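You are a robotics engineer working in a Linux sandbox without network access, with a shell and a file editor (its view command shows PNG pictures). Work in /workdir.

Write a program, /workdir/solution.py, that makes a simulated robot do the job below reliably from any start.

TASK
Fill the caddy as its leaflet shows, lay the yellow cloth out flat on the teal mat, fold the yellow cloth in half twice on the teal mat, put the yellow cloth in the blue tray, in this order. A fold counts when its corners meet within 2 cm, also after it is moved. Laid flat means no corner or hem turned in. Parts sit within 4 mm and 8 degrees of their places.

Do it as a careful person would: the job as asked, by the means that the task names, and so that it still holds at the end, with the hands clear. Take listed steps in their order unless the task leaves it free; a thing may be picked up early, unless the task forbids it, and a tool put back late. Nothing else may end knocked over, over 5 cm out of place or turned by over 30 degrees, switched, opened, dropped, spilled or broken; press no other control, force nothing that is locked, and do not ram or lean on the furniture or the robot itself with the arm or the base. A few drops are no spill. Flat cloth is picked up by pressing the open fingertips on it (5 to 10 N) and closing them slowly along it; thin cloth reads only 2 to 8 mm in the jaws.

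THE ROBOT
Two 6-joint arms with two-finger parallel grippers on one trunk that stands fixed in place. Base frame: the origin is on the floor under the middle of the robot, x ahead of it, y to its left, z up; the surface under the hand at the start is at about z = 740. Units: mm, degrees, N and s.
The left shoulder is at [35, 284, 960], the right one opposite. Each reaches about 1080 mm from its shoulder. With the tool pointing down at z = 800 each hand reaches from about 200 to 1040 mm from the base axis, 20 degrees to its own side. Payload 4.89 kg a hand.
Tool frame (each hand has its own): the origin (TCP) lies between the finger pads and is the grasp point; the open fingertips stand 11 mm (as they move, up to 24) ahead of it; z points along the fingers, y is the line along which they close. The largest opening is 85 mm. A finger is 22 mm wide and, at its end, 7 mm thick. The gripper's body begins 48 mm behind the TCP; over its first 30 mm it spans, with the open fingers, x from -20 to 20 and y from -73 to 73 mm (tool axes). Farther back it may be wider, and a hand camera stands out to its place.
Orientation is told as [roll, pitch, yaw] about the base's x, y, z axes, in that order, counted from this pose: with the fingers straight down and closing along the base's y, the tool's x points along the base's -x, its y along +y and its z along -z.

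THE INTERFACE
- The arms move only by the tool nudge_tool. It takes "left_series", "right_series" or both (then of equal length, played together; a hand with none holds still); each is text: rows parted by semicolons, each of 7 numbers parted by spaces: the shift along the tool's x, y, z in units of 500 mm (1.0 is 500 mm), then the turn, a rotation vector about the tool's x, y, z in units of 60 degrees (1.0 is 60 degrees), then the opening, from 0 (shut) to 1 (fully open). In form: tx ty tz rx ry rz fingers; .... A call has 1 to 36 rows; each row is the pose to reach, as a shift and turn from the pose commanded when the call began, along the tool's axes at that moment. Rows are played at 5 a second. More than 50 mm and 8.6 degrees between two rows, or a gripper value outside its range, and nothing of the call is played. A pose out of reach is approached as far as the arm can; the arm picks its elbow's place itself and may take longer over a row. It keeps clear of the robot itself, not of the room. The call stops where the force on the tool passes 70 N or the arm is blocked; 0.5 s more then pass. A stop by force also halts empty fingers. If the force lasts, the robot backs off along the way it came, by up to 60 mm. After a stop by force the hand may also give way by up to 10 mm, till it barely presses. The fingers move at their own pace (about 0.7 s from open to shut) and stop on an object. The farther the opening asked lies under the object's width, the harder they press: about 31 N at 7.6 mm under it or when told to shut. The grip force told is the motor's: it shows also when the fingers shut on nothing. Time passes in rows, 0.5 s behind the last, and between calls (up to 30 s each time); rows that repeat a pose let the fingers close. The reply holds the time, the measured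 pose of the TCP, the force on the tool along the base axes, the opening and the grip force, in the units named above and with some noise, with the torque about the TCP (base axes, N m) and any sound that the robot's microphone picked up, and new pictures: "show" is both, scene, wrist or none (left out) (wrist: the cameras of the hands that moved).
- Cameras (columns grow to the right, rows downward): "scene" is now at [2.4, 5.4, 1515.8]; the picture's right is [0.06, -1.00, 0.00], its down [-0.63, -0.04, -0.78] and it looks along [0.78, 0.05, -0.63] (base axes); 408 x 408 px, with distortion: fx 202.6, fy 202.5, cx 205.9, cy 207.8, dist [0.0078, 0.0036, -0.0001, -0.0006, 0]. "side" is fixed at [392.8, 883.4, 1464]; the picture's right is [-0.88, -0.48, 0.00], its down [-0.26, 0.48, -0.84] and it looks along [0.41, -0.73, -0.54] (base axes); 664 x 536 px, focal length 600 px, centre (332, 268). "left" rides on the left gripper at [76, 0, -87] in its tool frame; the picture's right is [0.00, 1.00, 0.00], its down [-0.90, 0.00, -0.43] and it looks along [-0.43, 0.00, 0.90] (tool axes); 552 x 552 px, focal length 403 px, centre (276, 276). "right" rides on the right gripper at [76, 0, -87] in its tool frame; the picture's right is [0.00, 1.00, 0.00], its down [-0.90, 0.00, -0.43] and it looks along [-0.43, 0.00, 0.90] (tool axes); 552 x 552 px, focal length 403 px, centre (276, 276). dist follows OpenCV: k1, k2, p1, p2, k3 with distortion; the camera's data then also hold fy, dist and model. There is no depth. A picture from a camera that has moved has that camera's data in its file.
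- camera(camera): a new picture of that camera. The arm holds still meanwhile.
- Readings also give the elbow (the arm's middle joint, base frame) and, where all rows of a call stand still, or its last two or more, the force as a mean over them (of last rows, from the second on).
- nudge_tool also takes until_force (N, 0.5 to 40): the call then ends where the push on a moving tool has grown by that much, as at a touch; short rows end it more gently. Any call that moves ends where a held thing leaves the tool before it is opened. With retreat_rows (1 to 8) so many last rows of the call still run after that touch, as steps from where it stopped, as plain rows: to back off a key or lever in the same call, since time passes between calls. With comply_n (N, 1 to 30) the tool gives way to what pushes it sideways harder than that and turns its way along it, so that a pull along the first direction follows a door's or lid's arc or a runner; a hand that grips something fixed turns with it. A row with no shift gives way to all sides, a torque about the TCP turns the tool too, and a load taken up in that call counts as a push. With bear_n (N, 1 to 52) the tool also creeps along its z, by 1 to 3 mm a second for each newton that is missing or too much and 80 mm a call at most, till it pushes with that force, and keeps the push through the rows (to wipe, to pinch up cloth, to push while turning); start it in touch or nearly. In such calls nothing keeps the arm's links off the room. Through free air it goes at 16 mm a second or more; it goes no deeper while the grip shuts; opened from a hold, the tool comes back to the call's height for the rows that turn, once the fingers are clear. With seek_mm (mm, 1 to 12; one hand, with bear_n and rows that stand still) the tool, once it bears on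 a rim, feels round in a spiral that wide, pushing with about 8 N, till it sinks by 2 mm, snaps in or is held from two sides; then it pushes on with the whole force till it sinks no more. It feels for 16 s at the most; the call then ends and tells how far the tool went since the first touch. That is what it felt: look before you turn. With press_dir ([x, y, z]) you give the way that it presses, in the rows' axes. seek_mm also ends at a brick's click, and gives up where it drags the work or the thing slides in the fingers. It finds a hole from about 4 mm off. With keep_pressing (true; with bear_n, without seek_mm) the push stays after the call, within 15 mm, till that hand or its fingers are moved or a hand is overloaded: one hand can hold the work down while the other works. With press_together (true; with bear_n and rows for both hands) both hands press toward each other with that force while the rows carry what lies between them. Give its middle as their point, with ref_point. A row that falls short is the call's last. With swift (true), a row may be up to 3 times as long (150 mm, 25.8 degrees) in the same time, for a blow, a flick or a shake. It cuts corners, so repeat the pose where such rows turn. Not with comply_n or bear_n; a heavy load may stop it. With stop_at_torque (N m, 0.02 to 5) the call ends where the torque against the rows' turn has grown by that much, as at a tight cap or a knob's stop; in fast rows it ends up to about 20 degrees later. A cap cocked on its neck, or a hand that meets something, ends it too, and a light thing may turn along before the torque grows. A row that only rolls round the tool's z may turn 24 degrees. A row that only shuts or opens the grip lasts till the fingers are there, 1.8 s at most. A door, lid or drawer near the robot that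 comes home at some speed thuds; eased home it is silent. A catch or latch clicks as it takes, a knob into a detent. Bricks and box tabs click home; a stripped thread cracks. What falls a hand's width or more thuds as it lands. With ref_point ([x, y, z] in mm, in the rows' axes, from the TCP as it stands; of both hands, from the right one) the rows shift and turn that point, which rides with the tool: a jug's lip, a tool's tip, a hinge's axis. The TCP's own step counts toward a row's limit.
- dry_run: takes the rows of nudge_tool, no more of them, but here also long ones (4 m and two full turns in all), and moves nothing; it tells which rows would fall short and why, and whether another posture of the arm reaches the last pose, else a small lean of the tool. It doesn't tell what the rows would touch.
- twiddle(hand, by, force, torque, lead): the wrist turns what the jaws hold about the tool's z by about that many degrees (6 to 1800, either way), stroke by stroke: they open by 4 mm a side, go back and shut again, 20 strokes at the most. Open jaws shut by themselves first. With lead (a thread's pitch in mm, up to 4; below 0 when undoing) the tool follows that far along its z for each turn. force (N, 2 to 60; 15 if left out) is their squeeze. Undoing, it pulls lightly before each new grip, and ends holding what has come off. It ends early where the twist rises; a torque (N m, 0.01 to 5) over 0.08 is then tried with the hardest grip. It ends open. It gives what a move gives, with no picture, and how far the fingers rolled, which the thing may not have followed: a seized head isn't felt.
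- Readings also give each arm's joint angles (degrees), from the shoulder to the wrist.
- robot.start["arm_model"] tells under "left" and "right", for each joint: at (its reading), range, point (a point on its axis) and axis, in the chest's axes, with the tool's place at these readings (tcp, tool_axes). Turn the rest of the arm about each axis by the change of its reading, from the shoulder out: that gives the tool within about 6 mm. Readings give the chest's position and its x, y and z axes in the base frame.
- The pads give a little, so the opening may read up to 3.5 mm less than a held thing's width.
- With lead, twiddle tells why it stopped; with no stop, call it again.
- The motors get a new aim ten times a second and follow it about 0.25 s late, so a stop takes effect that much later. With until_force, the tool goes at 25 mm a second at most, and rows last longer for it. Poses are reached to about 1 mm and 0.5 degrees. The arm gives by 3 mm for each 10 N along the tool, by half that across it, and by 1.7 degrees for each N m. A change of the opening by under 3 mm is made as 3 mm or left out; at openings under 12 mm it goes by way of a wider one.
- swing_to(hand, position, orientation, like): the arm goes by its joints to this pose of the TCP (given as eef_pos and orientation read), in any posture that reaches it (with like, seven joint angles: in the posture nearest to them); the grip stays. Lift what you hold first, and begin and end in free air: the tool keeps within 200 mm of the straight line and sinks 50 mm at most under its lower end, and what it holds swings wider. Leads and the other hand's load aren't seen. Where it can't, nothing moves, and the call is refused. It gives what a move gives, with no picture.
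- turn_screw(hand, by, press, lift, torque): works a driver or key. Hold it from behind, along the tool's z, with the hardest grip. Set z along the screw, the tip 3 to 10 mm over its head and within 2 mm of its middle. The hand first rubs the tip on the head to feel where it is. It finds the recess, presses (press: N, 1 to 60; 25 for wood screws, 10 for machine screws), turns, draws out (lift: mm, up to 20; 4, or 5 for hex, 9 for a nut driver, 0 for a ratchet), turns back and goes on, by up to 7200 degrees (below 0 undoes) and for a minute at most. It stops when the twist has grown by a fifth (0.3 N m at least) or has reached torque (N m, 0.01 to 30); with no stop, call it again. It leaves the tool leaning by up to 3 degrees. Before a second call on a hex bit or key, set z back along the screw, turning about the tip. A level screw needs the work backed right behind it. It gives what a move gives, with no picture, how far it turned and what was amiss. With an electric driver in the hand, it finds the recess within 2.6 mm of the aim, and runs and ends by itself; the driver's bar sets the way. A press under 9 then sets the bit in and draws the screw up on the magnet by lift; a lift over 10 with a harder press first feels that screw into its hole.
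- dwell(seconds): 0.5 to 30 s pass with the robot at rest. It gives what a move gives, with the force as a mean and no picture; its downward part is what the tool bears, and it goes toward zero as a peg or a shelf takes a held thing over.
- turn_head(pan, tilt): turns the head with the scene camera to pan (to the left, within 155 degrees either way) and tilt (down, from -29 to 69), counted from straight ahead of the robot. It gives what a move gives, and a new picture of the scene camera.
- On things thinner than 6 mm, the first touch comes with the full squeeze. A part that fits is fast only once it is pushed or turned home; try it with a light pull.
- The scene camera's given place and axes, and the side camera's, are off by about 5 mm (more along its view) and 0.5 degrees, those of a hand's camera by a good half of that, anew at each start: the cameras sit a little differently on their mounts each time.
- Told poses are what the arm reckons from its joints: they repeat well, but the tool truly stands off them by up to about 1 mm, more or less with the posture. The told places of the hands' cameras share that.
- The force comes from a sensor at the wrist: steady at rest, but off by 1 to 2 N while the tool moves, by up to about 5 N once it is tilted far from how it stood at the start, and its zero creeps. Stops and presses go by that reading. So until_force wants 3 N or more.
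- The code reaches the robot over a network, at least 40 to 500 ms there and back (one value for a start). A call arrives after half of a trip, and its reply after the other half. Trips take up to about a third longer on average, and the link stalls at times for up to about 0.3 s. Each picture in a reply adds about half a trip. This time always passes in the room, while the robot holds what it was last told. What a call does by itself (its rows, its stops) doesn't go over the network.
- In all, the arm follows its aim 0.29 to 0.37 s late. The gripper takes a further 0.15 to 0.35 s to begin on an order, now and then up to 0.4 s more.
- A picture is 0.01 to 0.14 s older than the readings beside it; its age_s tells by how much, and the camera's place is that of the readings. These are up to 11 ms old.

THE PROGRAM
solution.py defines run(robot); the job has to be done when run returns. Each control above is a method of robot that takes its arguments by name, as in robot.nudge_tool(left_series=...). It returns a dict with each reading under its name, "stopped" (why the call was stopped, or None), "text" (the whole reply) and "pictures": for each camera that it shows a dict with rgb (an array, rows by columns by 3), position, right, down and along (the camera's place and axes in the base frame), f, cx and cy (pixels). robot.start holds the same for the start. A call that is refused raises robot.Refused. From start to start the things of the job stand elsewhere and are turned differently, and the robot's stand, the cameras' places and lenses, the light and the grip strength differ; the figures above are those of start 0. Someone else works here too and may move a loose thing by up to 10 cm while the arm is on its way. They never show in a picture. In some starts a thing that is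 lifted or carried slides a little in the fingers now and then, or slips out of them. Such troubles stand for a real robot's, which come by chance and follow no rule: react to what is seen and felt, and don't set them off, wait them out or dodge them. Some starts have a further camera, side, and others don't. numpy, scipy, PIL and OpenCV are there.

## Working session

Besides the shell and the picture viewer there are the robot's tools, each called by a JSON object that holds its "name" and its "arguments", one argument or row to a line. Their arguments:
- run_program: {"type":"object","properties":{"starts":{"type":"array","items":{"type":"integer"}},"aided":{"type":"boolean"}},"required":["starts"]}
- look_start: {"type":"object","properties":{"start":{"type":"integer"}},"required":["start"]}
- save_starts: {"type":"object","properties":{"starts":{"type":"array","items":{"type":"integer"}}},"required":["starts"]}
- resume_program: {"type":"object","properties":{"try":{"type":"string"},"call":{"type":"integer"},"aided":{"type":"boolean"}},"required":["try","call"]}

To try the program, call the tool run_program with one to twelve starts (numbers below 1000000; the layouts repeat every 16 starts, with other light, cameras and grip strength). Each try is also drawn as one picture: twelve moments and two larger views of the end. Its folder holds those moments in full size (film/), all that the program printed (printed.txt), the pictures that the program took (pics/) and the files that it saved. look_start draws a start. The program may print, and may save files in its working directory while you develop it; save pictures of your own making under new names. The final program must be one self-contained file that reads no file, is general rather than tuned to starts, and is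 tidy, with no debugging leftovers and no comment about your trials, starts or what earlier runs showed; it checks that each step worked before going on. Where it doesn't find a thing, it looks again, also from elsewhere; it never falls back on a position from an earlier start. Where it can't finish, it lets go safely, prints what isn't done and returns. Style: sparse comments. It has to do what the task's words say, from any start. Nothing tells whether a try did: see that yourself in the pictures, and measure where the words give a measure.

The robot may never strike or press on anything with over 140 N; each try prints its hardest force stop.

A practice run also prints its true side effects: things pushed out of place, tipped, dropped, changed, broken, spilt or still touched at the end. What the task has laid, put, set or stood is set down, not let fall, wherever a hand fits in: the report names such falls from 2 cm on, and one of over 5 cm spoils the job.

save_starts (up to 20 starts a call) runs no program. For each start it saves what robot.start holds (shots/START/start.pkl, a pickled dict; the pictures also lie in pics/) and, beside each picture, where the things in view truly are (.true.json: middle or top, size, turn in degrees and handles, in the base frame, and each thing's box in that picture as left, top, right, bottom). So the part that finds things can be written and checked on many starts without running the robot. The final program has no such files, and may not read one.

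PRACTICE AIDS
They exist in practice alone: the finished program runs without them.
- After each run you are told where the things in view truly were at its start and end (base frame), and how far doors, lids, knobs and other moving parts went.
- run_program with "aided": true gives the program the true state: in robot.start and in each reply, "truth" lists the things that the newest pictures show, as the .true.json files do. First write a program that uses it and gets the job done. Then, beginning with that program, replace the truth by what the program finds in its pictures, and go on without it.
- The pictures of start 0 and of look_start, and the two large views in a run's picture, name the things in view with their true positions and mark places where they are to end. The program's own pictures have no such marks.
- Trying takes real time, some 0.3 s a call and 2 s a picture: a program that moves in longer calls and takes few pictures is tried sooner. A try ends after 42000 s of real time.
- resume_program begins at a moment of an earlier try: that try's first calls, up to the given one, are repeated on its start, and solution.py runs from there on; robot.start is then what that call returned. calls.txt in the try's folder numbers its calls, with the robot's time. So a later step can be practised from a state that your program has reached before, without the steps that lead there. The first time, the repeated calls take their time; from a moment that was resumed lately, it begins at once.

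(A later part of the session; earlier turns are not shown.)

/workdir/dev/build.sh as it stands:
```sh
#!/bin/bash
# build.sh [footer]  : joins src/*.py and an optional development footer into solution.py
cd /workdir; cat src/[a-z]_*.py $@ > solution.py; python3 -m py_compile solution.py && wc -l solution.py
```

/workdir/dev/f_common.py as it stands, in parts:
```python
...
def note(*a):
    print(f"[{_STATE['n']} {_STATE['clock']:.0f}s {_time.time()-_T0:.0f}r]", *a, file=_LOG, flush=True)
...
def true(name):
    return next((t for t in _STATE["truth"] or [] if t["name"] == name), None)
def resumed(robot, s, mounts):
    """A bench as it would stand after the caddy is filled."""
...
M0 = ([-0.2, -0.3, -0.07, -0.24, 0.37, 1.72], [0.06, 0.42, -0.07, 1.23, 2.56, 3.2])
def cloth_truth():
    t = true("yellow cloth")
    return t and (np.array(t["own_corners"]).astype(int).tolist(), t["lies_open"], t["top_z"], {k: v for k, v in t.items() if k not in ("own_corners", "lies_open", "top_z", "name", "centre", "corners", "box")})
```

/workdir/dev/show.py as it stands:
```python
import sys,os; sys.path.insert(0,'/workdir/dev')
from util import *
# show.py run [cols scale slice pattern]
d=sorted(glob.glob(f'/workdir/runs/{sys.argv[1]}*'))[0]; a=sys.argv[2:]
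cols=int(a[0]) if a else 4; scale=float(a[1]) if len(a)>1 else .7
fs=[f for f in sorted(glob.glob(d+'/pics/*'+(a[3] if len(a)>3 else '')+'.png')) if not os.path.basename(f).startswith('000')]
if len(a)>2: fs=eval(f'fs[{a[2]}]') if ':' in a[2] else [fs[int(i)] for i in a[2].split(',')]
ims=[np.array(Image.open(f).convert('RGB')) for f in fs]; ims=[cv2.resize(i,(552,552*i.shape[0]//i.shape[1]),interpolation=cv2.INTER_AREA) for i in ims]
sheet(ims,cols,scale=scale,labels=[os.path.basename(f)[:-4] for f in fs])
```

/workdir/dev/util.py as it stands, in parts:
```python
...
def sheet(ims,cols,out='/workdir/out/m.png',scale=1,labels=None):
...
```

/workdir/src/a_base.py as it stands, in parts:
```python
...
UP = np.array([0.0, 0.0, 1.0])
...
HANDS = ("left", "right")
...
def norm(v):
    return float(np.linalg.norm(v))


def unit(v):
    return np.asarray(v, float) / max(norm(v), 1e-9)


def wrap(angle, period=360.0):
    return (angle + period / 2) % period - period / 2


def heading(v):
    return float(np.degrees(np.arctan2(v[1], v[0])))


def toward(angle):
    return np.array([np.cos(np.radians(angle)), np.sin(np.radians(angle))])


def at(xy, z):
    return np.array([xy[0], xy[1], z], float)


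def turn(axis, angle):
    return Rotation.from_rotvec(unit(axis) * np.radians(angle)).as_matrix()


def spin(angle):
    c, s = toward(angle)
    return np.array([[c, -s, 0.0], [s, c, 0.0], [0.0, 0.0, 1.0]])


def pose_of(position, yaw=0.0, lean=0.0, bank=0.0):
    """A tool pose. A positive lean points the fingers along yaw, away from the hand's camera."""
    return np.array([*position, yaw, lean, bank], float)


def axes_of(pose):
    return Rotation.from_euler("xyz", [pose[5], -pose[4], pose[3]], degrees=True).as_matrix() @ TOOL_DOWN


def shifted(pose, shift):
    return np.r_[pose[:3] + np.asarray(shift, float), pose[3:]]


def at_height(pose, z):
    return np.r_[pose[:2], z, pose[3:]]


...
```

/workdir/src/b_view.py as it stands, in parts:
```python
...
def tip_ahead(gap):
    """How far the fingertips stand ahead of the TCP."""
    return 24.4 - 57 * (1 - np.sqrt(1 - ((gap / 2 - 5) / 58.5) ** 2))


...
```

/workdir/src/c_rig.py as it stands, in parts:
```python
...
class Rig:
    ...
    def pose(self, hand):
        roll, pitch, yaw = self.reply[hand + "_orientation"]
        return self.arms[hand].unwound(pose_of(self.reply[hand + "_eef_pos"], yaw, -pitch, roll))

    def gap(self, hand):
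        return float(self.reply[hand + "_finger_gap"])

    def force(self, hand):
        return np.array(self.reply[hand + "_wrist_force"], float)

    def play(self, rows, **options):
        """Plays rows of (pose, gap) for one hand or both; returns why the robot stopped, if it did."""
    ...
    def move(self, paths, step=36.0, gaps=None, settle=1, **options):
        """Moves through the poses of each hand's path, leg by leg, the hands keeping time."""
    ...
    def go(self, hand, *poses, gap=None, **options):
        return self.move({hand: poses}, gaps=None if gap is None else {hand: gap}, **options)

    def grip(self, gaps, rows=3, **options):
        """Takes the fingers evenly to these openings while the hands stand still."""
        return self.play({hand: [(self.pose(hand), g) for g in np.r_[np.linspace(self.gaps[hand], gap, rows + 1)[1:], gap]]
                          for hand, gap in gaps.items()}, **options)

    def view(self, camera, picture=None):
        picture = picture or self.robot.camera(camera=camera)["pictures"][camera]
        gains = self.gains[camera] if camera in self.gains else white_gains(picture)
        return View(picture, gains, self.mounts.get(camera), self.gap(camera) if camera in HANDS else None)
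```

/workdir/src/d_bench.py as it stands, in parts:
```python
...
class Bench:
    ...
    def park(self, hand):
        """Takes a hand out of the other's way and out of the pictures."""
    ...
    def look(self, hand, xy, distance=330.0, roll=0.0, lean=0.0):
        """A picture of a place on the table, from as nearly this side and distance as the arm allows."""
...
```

View /workdir/runs/010_start0/film.png

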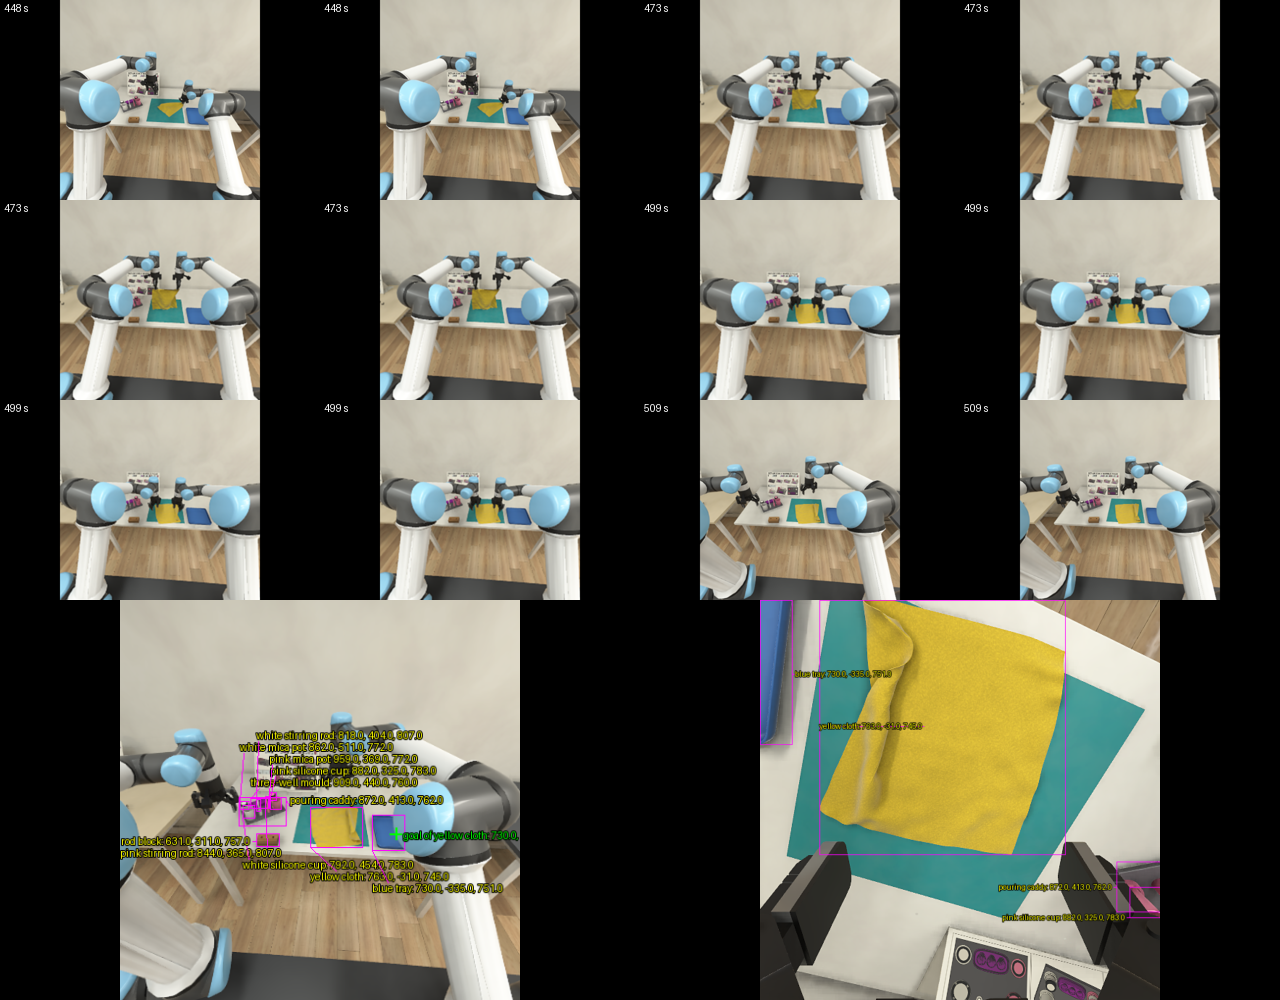

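```bash
cd /workdir && cat > dev/f_prim.py <<'E'

def tip_pose(xy, z, yaw, lean=0.0, gap=0.0):
    axes = axes_of(pose_of((0, 0, 0), yaw, lean))
    return pose_of(at(xy, z + 11 * abs(np.sin(np.radians(lean)))) - tip_ahead(gap) * axes[:, 2], yaw, lean)
def pinch(bench, hand, hold, inward, yaw, lean=0.0, gap=56, force=7, top=745, rows=10, share=1.0):
    """hold: where the inner finger stays"""
    rig = bench.rig; u = toward(inward)
    down = tip_pose(hold - u * gap / 2 * share, 742, yaw, lean, gap)
    rig.go(hand, shifted(down, 70 * UP), shifted(down, (top - 742 + 8) * UP), gap=gap, settle=2)
    rig.go(hand, shifted(down, -3 * UP), step=4, until_force=3)
    here = rig.pose(hand); z = here[2] - down[2]
    r = [(shifted(here, at(u * gap / 2 * share * k, 0)), gap * (1 - k)) for k in np.linspace(0, 1, rows + 1)[1:]]
    rig.play({hand: r + r[-1:] * 2}, bear_n=force, press_dir=list(-UP @ axes_of(down)))
    note("pinch", hand, round(z, 1), "gap", rig.gap(hand), rig.force(hand), rig.pose(hand) - down)
def snap(bench, tag=""):
    bench.rig.robot.camera(camera="side"); t = cloth_truth(); note(tag, t, [bench.rig.gap(h) for h in HANDS])
    return np.array(true("yellow cloth")["own_corners"])
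def top_view(bench, xy=(790, 0)):
    bench.park("left"); bench.look("right", xy, 400); note(cloth_truth())
    return np.array(true("yellow cloth")["own_corners"])
E
cat > dev/f_x.py <<'E'
def run(robot):
  try:
    bench = resumed(robot, 0, M0); rig = bench.rig; rig.gaps = {"left": 0, "right": 0}
    S = {"left": 1, "right": -1}
    rig.move({h: [shifted(rig.pose(h), (0, -7*S[h], -2))] for h in HANDS}, step=4, settle=2); note(rig.force("left"))
    rig.grip({"left": 56, "right": 56}, rows=1)
    rig.move({h: [shifted(rig.pose(h), 120*UP)] for h in HANDS}, step=20)
    c = top_view(bench)[:, :2]
    jobs = {"left": (c[1], c[0], c[2]), "right": (c[2], c[3], c[1])}
    ends = {}
    for h, (a, b, n) in jobs.items():
        u = unit(unit(b - a) + unit(n - a)); d = unit(b - a); v = u - 2 * d * (u @ d)
        yaw = heading(u) + 90 * S[h]
        ends[h] = (a + 64*u, b + 64*v, yaw, v)
        if h == "left": rig.go("right", pose_of((800, -250, 900), 45))
        pinch(bench, h, a + 64*u, heading(u), yaw)
    snap(bench, "pinched")
    def arc(t):
        out = {}
        for h, (p, q, yaw, v) in ends.items():
            R = norm(q - p) / 2
            out[h] = tip_pose(p + (q - p) * (1 - np.cos(np.pi*t)) / 2, 747 + 6*t + 0.85 * R * np.sin(np.pi*t), yaw - 90*S[h]*t)
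        return out
    for ts in (np.linspace(0, .5, 9)[1:], np.linspace(.5, 1, 9)[1:]):
        s = rig.move({h: [arc(t)[h] for t in ts] for h in HANDS}, step=25, settle=1); snap(bench, s); note(rig.force("left"), rig.force("right"))
    rig.view("left"); rig.view("right")
    rig.grip({"left": 40, "right": 40}, rows=1); snap(bench, "open"); rig.view("left")
    rig.move({h: [shifted(rig.pose(h), at(-85*ends[h][3], 2)), shifted(rig.pose(h), at(-100*ends[h][3], 80))] for h in HANDS}, step=12)
    top_view(bench)
  except Exception:
        note(_tb.format_exc()); print(_tb.format_exc()[-600:])
E
dev/build.sh dev/f_common.py dev/f_prim.py dev/f_x.py
```

```text
1033 solution.py
```

{"name": "resume_program", "arguments": {
  "try": "runs/010_start0",
  "call": 187,
  "aided": true
}}

```text
start 0: the program ran to its end; ended at 546 s after 27 calls; force stops 0; side effects: none; picture: runs/011_start0/film.png
truly, at the start (base frame, mm): pouring caddy middle [871.0, 415.0, 762.0], turned 125.0 degrees; three-well mould middle [823.0, -18.0, 750.0], turned 68.0 degrees; pink silicone cup middle [654.0, -118.0, 773.0], turned -98.0 degrees; pink mica pot middle [838.0, 134.0, 762.0], turned 105.0 degrees; pink stirring rod middle [633.0, 283.0, 800.0], turned 4.0 degrees; white silicone cup middle [962.0, 85.0, 773.0], turned 92.0 degrees; white mica pot middle [765.0, 91.0, 762.0], turned -23.0 degrees; white stirring rod middle [629.0, 339.0, 800.0], turned 4.0 degrees; yellow cloth middle [979.0, -329.0, 760.0], its own corners [[910.0, -360.0, 743.0], [994.0, -433.0, 750.0], [1000.0, -312.0, 784.0], [946.0, -191.0, 741.0]], 27% lying open; teal mat top [820.0, 0.0, 742.0], turned -90.0 degrees; pour tray top [730.0, -335.0, 744.0], turned -90.0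 degrees; rod block middle [631.0, 311.0, 757.0], turned -86.0 degrees; blue tray middle [730.0, -335.0, 751.0], turned -90.0 degrees
truly, at the end (base frame, mm): pouring caddy middle [872.0, 413.0, 762.0], turned 125.0 degrees; three-well mould middle [909.0, 440.0, 760.0], turned 125.0 degrees; pink silicone cup middle [882.0, 325.0, 783.0], turned -74.0 degrees; pink mica pot middle [959.0, 369.0, 772.0], turned 103.0 degrees; pink stirring rod middle [844.0, 365.0, 807.0], turned 56.0 degrees; white silicone cup middle [792.0, 454.0, 783.0], turned 78.0 degrees; white mica pot middle [862.0, 511.0, 772.0], turned -18.0 degrees; white stirring rod middle [818.0, 404.0, 807.0], turned 18.0 degrees; yellow cloth middle [701.0, -20.0, 751.0], its own corners [[622.0, 80.0, 742.0], [661.0, 46.0, 771.0], [686.0, -92.0, 764.0], [641.0, -100.0, 744.0]], 34% lying open; teal mat top [820.0, 0.0, 742.0], turned -90.0 degrees; rod block middle [631.0, 311.0, 757.0], turned -86.0 degrees; blue tray middle [730.0, -335.0, 751.0], turned -90.0 degrees
```

```bash
cd /workdir; cut -c1-300 runs/011_start0/log.txt; python3 dev/show.py 011 4 .8 0:20
```

```text
[1 489s 105r] [-0.2 -1.8  0.2]
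[6 503s 125r] ([[626, 79, 743], [902, 129, 743], [906, -159, 743], [647, -100, 744]], 0.8, 768.0, {})
[10 516s 146r] pinch left 0.8 gap 2.4 [1.3 0.9 6.2] [-16.22 -20.71   4.89   0.07   0.3    0.1 ]
[13 523s 183r] pinch right 1.9 gap 2.0 [ 0.9 -1.7  6.8] [-16.05  20.62   6.09   0.02   0.1    0.  ]
[14 523s 184r] pinched ([[629, 81, 743], [868, 86, 742], [873, -116, 742], [658, -87, 743]], 0.73, 768.0, {}) [2.4, 2.0]
[16 526s 200r] None ([[626, 80, 743], [776, 62, 820], [791, -93, 804], [647, -94, 744]], 0.47, 847.0, {}) [2.4, 2.0]
[16 526s 200r] [ 0.3 -0.1 -0.5] [0.2 0.2 0. ]
[18 529s 219r] None ([[623, 80, 742], [684, 42, 746], [717, -69, 750], [643, -100, 744]], 0.33, 793.0, {}) [2.4, 2.0]
[18 529s 219r] [ 0.1 -0.6  0. ] [-0.5  0.4  0.8]
[22 532s 233r] open ([[623, 80, 742], [690, 37, 749], [729, -68, 753], [644, -100, 744]], 0.34, 790.0, {}) [40.5, 40.1]
[27 545s 251r] ([[622, 80, 742], [661, 46, 771], [686, -92, 764], [641, -100, 744]], 0.34, 789.0, {})
```

View /workdir/out/m.png

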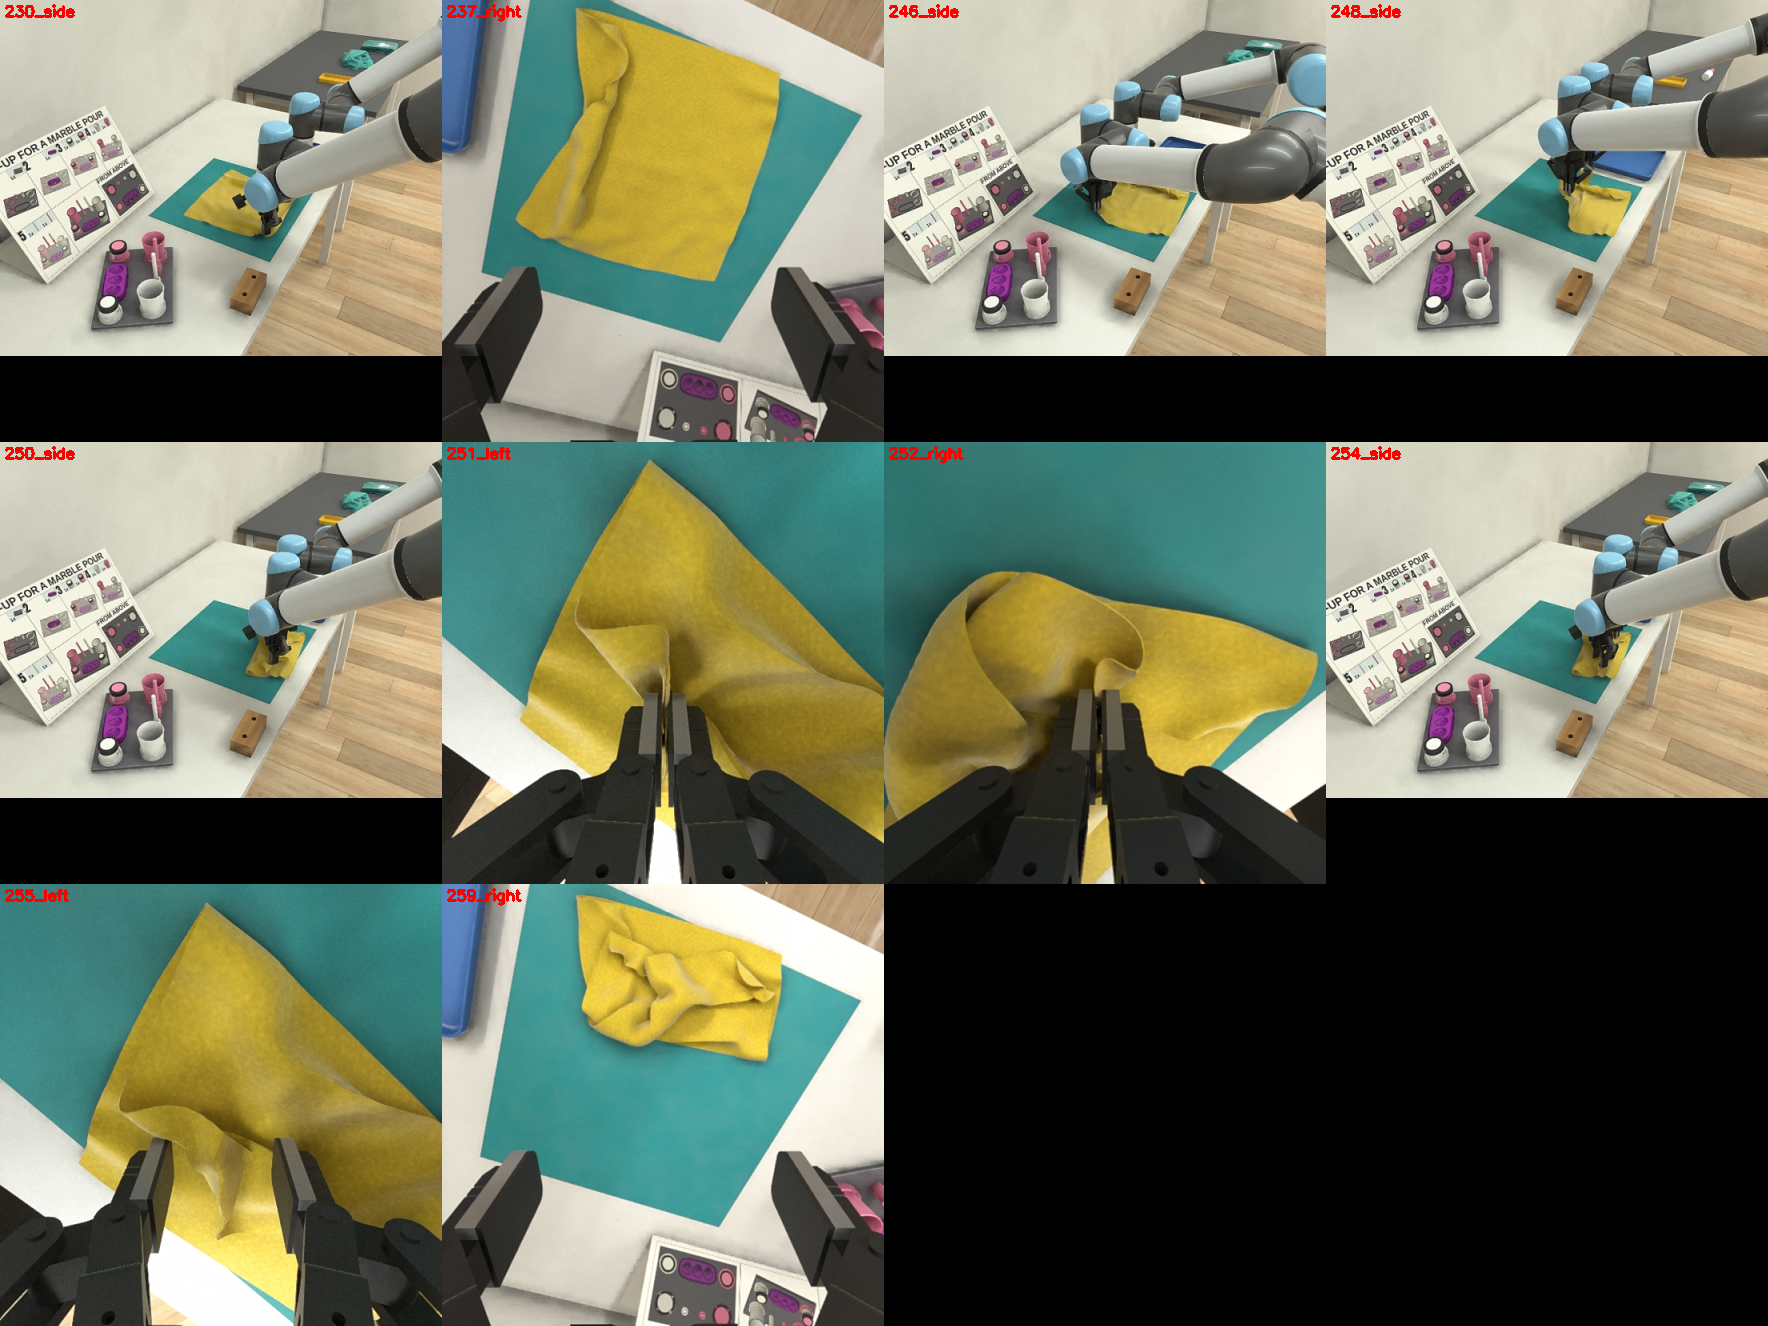

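```bash
cd /workdir && cat >> dev/f_prim.py <<'E'
S = {"left": 1, "right": -1}
def tilted(pos, yaw, direction, angle):
    """fingers tipped toward a heading"""
    R = turn(at(toward(direction + 90), 0), -angle) @ spin(yaw)
    b, p, w = Rotation.from_matrix(R).as_euler("xyz", degrees=True)
    return pose_of(pos, yaw + wrap(w - yaw), -p, b)
def path(rig, ps, **k):
    return rig.move({h: [p[h] for p in ps] for h in ps[0]}, **k)
E
cat > dev/f_x.py <<'E'
def run(robot):
  try:
    bench = resumed(robot, 0, M0); rig = bench.rig; rig.gaps = {"left": 0, "right": 0}
    def both(x, z, half, yaw=45, lean=0):
        return {h: tilted((x, S[h]*half, z), -S[h]*yaw, 0, lean) for h in HANDS}
    note(rig.pose("left"), rig.pose("right"))
    path(rig, [both(780, 900, 95, 60), both(680, 1050, 97, 60)], step=25, settle=3); snap(bench, "up"); note(rig.force("left"), rig.force("right"))
    for half in (100, 104, 108):
        path(rig, [both(620, 1035, half)], step=20, settle=3); snap(bench, half); note(rig.force("left"), rig.force("right"))
        if rig.force("right")[1] - rig.force("left")[1] > 3: break
    half -= 2
    path(rig, [both(700, 975, half)], step=20, settle=0); snap(bench, "graze")
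    path(rig, [both(850, 830, half), both(905, 771, half)], step=20, settle=2); snap(bench, "down"); note(rig.force("left"), rig.force("right"))
    rig.grip({"left": 56, "right": 56}, rows=1)
    rig.move({h: [shifted(rig.pose(h), (-20, 0, 120))] for h in HANDS}, step=20)
    top_view(bench)
  except Exception:
        note(_tb.format_exc()); print(_tb.format_exc()[-600:])
E
dev/build.sh dev/f_common.py dev/f_prim.py dev/f_x.py
```

```text
1028 solution.py
```

{"name": "resume_program", "arguments": {
  "try": "runs/011_start0",
  "call": 201,
  "aided": true
}}

```text
start 0: the program ran to its end; ended at 553 s after 17 calls; force stops 0; side effects: none; picture: runs/012_start0/film.png
truly, at the start (base frame, mm): pouring caddy middle [871.0, 415.0, 762.0], turned 125.0 degrees; three-well mould middle [823.0, -18.0, 750.0], turned 68.0 degrees; pink silicone cup middle [654.0, -118.0, 773.0], turned -98.0 degrees; pink mica pot middle [838.0, 134.0, 762.0], turned 105.0 degrees; pink stirring rod middle [633.0, 283.0, 800.0], turned 4.0 degrees; white silicone cup middle [962.0, 85.0, 773.0], turned 92.0 degrees; white mica pot middle [765.0, 91.0, 762.0], turned -23.0 degrees; white stirring rod middle [629.0, 339.0, 800.0], turned 4.0 degrees; yellow cloth middle [979.0, -329.0, 760.0], its own corners [[910.0, -360.0, 743.0], [994.0, -433.0, 750.0], [1000.0, -312.0, 784.0], [946.0, -191.0, 741.0]], 27% lying open; teal mat top [820.0, 0.0, 742.0], turned -90.0 degrees; pour tray top [730.0, -335.0, 744.0], turned -90.0 degrees; rod block middle [631.0, 311.0, 757.0], turned -86.0 degrees; blue tray middle [730.0, -335.0, 751.0], turned -90.0 degrees
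truly, at the end (base frame, mm): pouring caddy middle [872.0, 413.0, 762.0], turned 125.0 degrees; three-well mould middle [909.0, 440.0, 760.0], turned 125.0 degrees; pink silicone cup middle [882.0, 325.0, 783.0], turned -74.0 degrees; pink mica pot middle [959.0, 369.0, 772.0], turned 103.0 degrees; pink stirring rod middle [844.0, 365.0, 807.0], turned 56.0 degrees; white silicone cup middle [792.0, 454.0, 783.0], turned 78.0 degrees; white mica pot middle [862.0, 511.0, 772.0], turned -18.0 degrees; white stirring rod middle [818.0, 404.0, 807.0], turned 18.0 degrees; yellow cloth middle [804.0, 5.0, 744.0], its own corners [[670.0, 137.0, 743.0], [929.0, 132.0, 743.0], [929.0, -128.0, 743.0], [678.0, -128.0, 762.0]], 91% lying open; teal mat top [820.0, 0.0, 742.0], turned -90.0 degrees; pour tray top [730.0, -335.0, 744.0], turned -90.0 degrees; rod block middle [631.0, 311.0, 757.0], turned -86.0 degrees; blue tray middle [730.0, -335.0, 751.0], turned -90.0 degrees
```

```bash
cd /workdir; cut -c1-300 runs/012_start0/log.txt; python3 dev/show.py 012 4 .8 0:20
```

```text
[0 0s 91r] [862.4  80.4 767.3 -39.4   0.2   0. ] [ 867.4 -110.4  767.7   39.     0.1    0. ]
[2 528s 117r] up ([[646, 162, 815], [684, 98, 1018], [684, -102, 1010], [637, -83, 782]], 0.17, 1044.0, {}) [2.4, 2.0]
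[2 528s 117r] [ 0.1 -0.3 -1. ] [-0.3  0.  -0.8]
[4 531s 126r] 100 ([[577, 153, 800], [625, 103, 1003], [623, -108, 999], [589, -92, 769]], 0.18, 1030.0, {}) [2.4, 2.0]
[4 531s 126r] [ 0.4  0.  -0.8] [ 0.1  0.1 -0.2]
[6 532s 136r] 104 ([[576, 153, 801], [624, 106, 1004], [622, -111, 999], [587, -91, 769]], 0.18, 1031.0, {}) [2.4, 2.0]
[6 532s 136r] [ 0.3 -0.2 -0.6] [-0.7  0.1 -0.5]
[8 534s 145r] 108 ([[578, 154, 800], [624, 111, 1003], [623, -115, 998], [587, -93, 769]], 0.17, 1030.0, {}) [2.4, 2.0]
[8 534s 145r] [-0.3 -0.5 -0.6] [-0.3  0.5 -0.7]
[10 536s 155r] graze ([[668, 156, 746], [704, 108, 944], [703, -113, 939], [629, -36, 748]], 0.27, 971.0, {}) [2.4, 2.0]
[12 541s 180r] down ([[670, 137, 743], [910, 110, 743], [911, -117, 743], [680, -128, 762]], 0.86, 767.0, {}) [2.4, 2.0]
[12 541s 180r] [-0.5  0.2 -0.3] [-0.7  0.5  0.2]
[17 553s 198r] ([[670, 137, 743], [929, 132, 743], [929, -128, 743], [678, -128, 762]], 0.91, 762.0, {})
```

View /workdir/out/m.png

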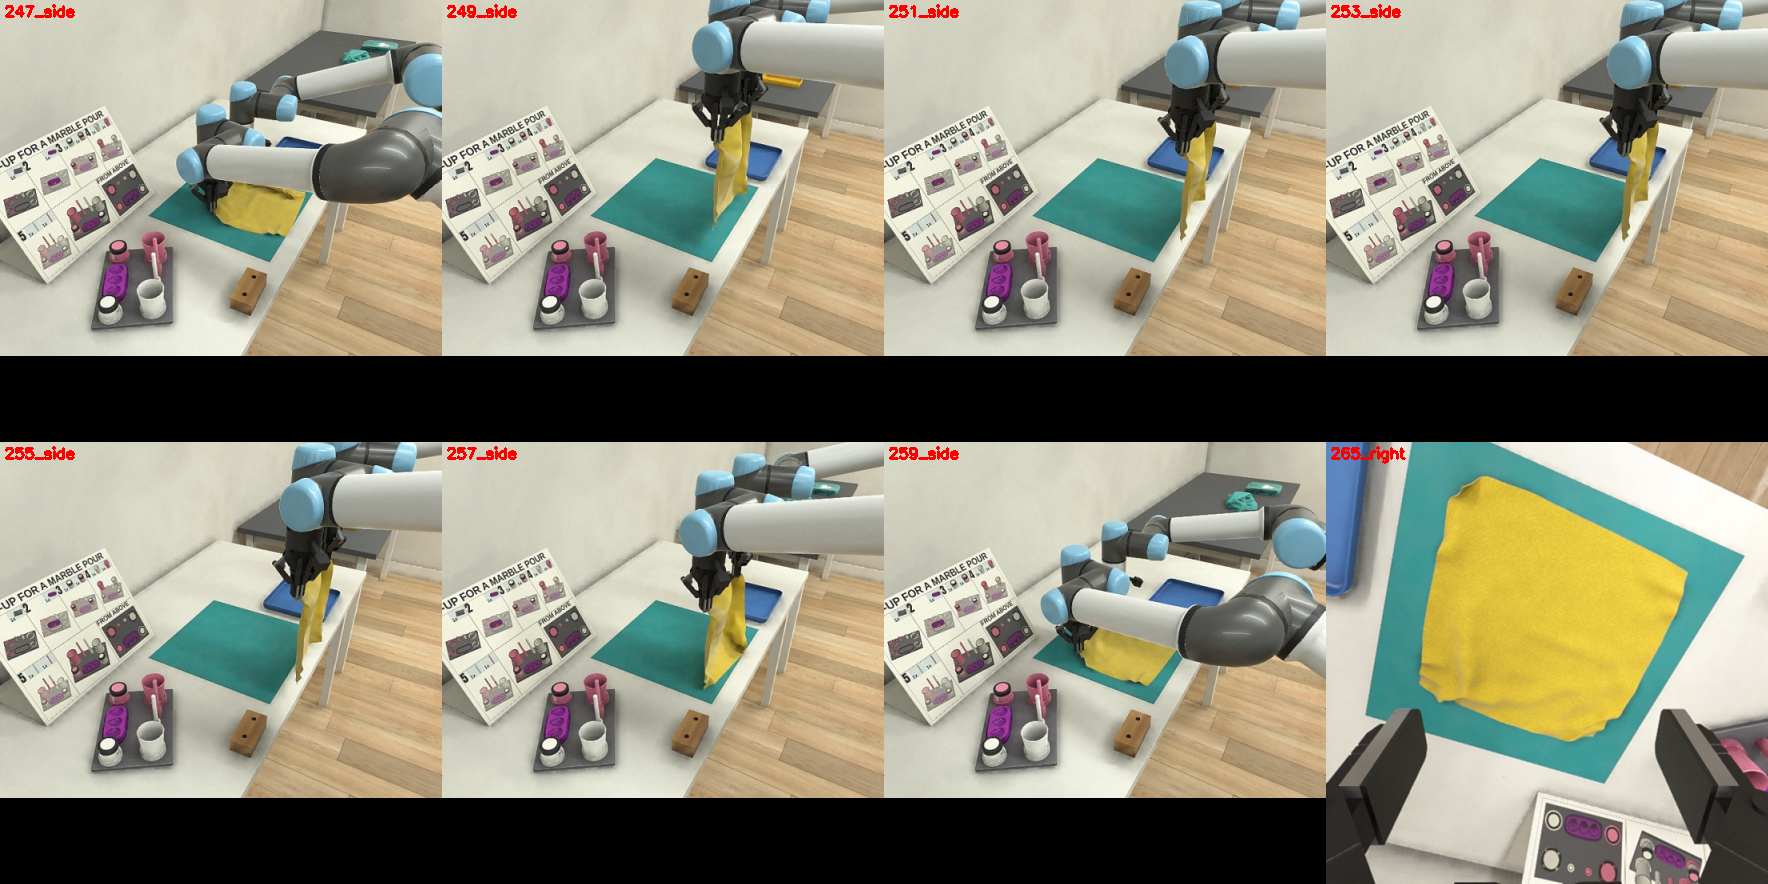

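```bash
cd /workdir && python3 - <<'E'
import sys; sys.path.insert(0,'dev')
from util import *
c=np.array(Image.open('runs/012_start0/pics/265_right.png').convert('RGB'))[20:400,90:470]
d=np.array(Image.open('runs/011_start0/pics/259_right.png').convert('RGB'))[0:230,150:440]
sheet([cv2.resize(c,None,fx=2.4,fy=2.4,interpolation=cv2.INTER_CUBIC),cv2.resize(d,None,fx=3,fy=3,interpolation=cv2.INTER_CUBIC)],2)
E
tail -18 runs/012_start0/calls.txt | tr '\n' ';'
```

```text
201 523.3 s camera;202 528.1 s nudge_tool;203 528.2 s camera;204 530.6 s nudge_tool;205 530.7 s camera;206 532.5 s nudge_tool;207 532.6 s camera;208 534.3 s nudge_tool;209 534.5 s camera;210 536.4 s nudge_tool;211 536.5 s camera;212 541.1 s nudge_tool;213 541.2 s camera;214 543.6 s nudge_tool;215 546.0 s nudge_tool;216 549.9 s nudge_tool;217 552.6 s nudge_tool;218 552.7 s camera;
```

View /workdir/out/m.png

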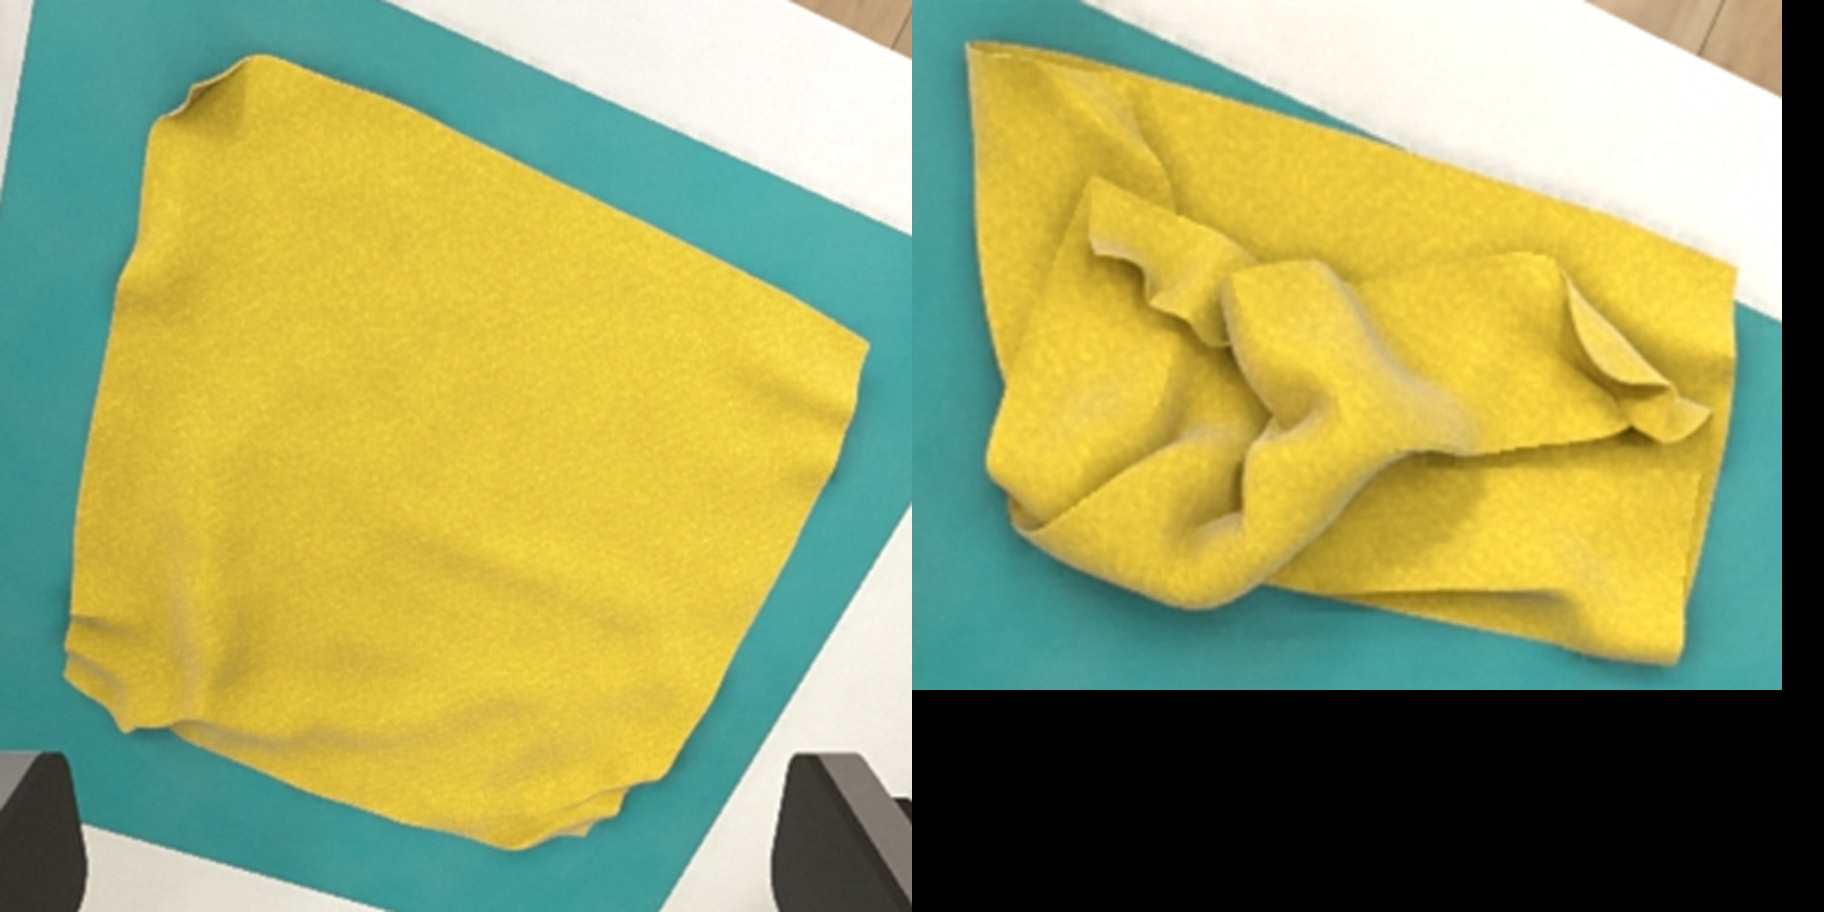

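```bash
cd /workdir && cat >> dev/f_prim.py <<'E'
def unpinch(bench, hand, shift=(0, 0), gap=60, force=4, rows=6):
    rig = bench.rig
    here = rig.pose(hand)
    rig.go(hand, at_height(here, tip_pose((0, 0), 740, 0, here[4])[2]), step=4, until_force=3)
    here = rig.pose(hand)
    r = [(shifted(here, at(np.array(shift) * k, 0)), gap * k) for k in np.linspace(0, 1, rows + 1)[1:]]
    rig.play({hand: r + r[-1:] * 2}, bear_n=force, press_dir=list(-UP @ axes_of(here)))
    note("unpinch", hand, rig.pose(hand) - here, rig.force(hand), rig.gap(hand))
    rig.go(hand, shifted(rig.pose(hand), 40 * UP), step=15)
E
cat > dev/f_x.py <<'E'
def run(robot):
  try:
    bench = resumed(robot, 0, M0); rig = bench.rig; rig.gaps = {"left": 0, "right": 0}
    for h in HANDS: unpinch(bench, h, 30 * toward(45 * S[h])); rig.view(h); note(cloth_truth())
    rig.move({h: [shifted(rig.pose(h), (-20, 0, 100))] for h in HANDS}, step=20)
    c = top_view(bench)[:, :2]
    xm = 803
    rig.go("right", pose_of((xm, -100, 900), 90)); rig.go("left", pose_of((xm, 200, 900), -90))
    for h in HANDS: pinch(bench, h, np.array([xm, 3 + 100 * S[h]]), 0, -90 * S[h], gap=44, share=0)
    snap(bench, "pinched")
    def both(x, z): return {h: pose_of((x, 3 + 100 * S[h], z), -90 * S[h]) for h in HANDS}
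    path(rig, [both(xm, 860), both(xm, 925)], step=15, settle=2); snap(bench, "up"); note(rig.force("left"))
    path(rig, [both(680, 920)], step=20, settle=2); snap(bench, "back")
    path(rig, [both(760, 870)], step=15, settle=0); snap(bench, "graze")
    path(rig, [both(830, 800), both(860, 775)], step=15, settle=2); snap(bench, "down"); rig.view("left")
    rig.grip({"left": 30, "right": 30}, rows=1)
    rig.move({h: [shifted(rig.pose(h), (10, 0, 120))] for h in HANDS}, step=20)
    top_view(bench)
  except Exception:
        note(_tb.format_exc()); print(_tb.format_exc()[-600:])
E
dev/build.sh dev/f_common.py dev/f_prim.py dev/f_x.py
```

```text
1039 solution.py
```

{"name": "resume_program", "arguments": {
  "try": "runs/012_start0",
  "call": 213,
  "aided": true
}}

```text
start 0: the program ran to its end; ended at 618 s after 35 calls; force stops 0; side effects: none; picture: runs/013_start0/film.png
truly, at the start (base frame, mm): pouring caddy middle [871.0, 415.0, 762.0], turned 125.0 degrees; three-well mould middle [823.0, -18.0, 750.0], turned 68.0 degrees; pink silicone cup middle [654.0, -118.0, 773.0], turned -98.0 degrees; pink mica pot middle [838.0, 134.0, 762.0], turned 105.0 degrees; pink stirring rod middle [633.0, 283.0, 800.0], turned 4.0 degrees; white silicone cup middle [962.0, 85.0, 773.0], turned 92.0 degrees; white mica pot middle [765.0, 91.0, 762.0], turned -23.0 degrees; white stirring rod middle [629.0, 339.0, 800.0], turned 4.0 degrees; yellow cloth middle [979.0, -329.0, 760.0], its own corners [[910.0, -360.0, 743.0], [994.0, -433.0, 750.0], [1000.0, -312.0, 784.0], [946.0, -191.0, 741.0]], 27% lying open; teal mat top [820.0, 0.0, 742.0], turned -90.0 degrees; pour tray top [730.0, -335.0, 744.0], turned -90.0 degrees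; rod block middle [631.0, 311.0, 757.0], turned -86.0 degrees; blue tray middle [730.0, -335.0, 751.0], turned -90.0 degrees
truly, at the end (base frame, mm): pouring caddy middle [872.0, 413.0, 762.0], turned 125.0 degrees; three-well mould middle [909.0, 440.0, 760.0], turned 125.0 degrees; pink silicone cup middle [882.0, 325.0, 783.0], turned -74.0 degrees; pink mica pot middle [959.0, 369.0, 772.0], turned 103.0 degrees; pink stirring rod middle [844.0, 365.0, 807.0], turned 56.0 degrees; white silicone cup middle [792.0, 454.0, 783.0], turned 78.0 degrees; white mica pot middle [862.0, 511.0, 772.0], turned -18.0 degrees; white stirring rod middle [818.0, 404.0, 807.0], turned 18.0 degrees; yellow cloth middle [812.0, 1.0, 746.0], its own corners [[756.0, 138.0, 745.0], [738.0, 123.0, 751.0], [767.0, -142.0, 744.0], [755.0, -128.0, 764.0]], 47% lying open; teal mat top [820.0, 0.0, 742.0], turned -90.0 degrees; rod block middle [631.0, 311.0, 757.0], turned -86.0 degrees; blue tray middle [730.0, -335.0, 751.0], turned -90.0 degrees
```

```bash
cd /workdir; cut -c1-300 runs/013_start0/log.txt; python3 dev/show.py 013 4 .8 0:20
```

```text
[2 545s 151r] unpinch left [21.4 21.6 -2.3 -0.  -0.1 -0.1] [ 0.2  0.  -0.4] 59.5
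[4 547s 164r] ([[670, 137, 743], [930, 132, 743], [911, -117, 743], [680, -128, 762]], 0.89, 762.0, {})
[6 551s 186r] unpinch right [ 21.2 -21.2  -2.    0.1   0.    0. ] [-0.3  0.3  0.1] 60.5
[8 553s 192r] ([[672, 135, 743], [932, 133, 743], [936, -131, 743], [681, -129, 762]], 0.92, 762.0, {})
[12 562s 201r] ([[672, 135, 743], [932, 133, 743], [936, -131, 743], [681, -129, 762]], 0.92, 762.0, {})
[17 583s 277r] pinch left 0.7 gap 3.7 [ 0.8 -0.8  7. ] [ 1.2   0.2   2.96 -0.2   0.1   0.3 ]
[20 592s 340r] pinch right 1.6 gap 2.0 [0.3 1.8 6.5] [ 1.    0.4   3.76  0.    0.3  -0.2 ]
[21 592s 342r] pinched ([[708, 146, 743], [918, 141, 743], [919, -135, 743], [702, -121, 762]], 0.78, 774.0, {}) [2.0, 2.0]
[23 596s 372r] up ([[793, 146, 803], [795, 131, 779], [809, -140, 791], [772, -117, 792]], 0.12, 923.0, {}) [2.0, 2.0]
[23 596s 372r] [-0.3 -0.6 -0.9]
[25 599s 391r] back ([[670, 146, 799], [670, 131, 776], [682, -141, 790], [649, -115, 791]], 0.11, 922.0, {}) [2.0, 2.0]
[27 602s 409r] graze ([[739, 142, 749], [722, 111, 743], [754, -142, 745], [699, -109, 759]], 0.19, 873.0, {}) [2.0, 2.0]
[29 605s 437r] down ([[757, 142, 745], [740, 124, 751], [768, -142, 744], [756, -126, 764]], 0.42, 780.0, {}) [2.0, 2.0]
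[35 617s 465r] ([[756, 138, 745], [738, 123, 751], [767, -142, 744], [755, -128, 764]], 0.47, 771.0, {})
```

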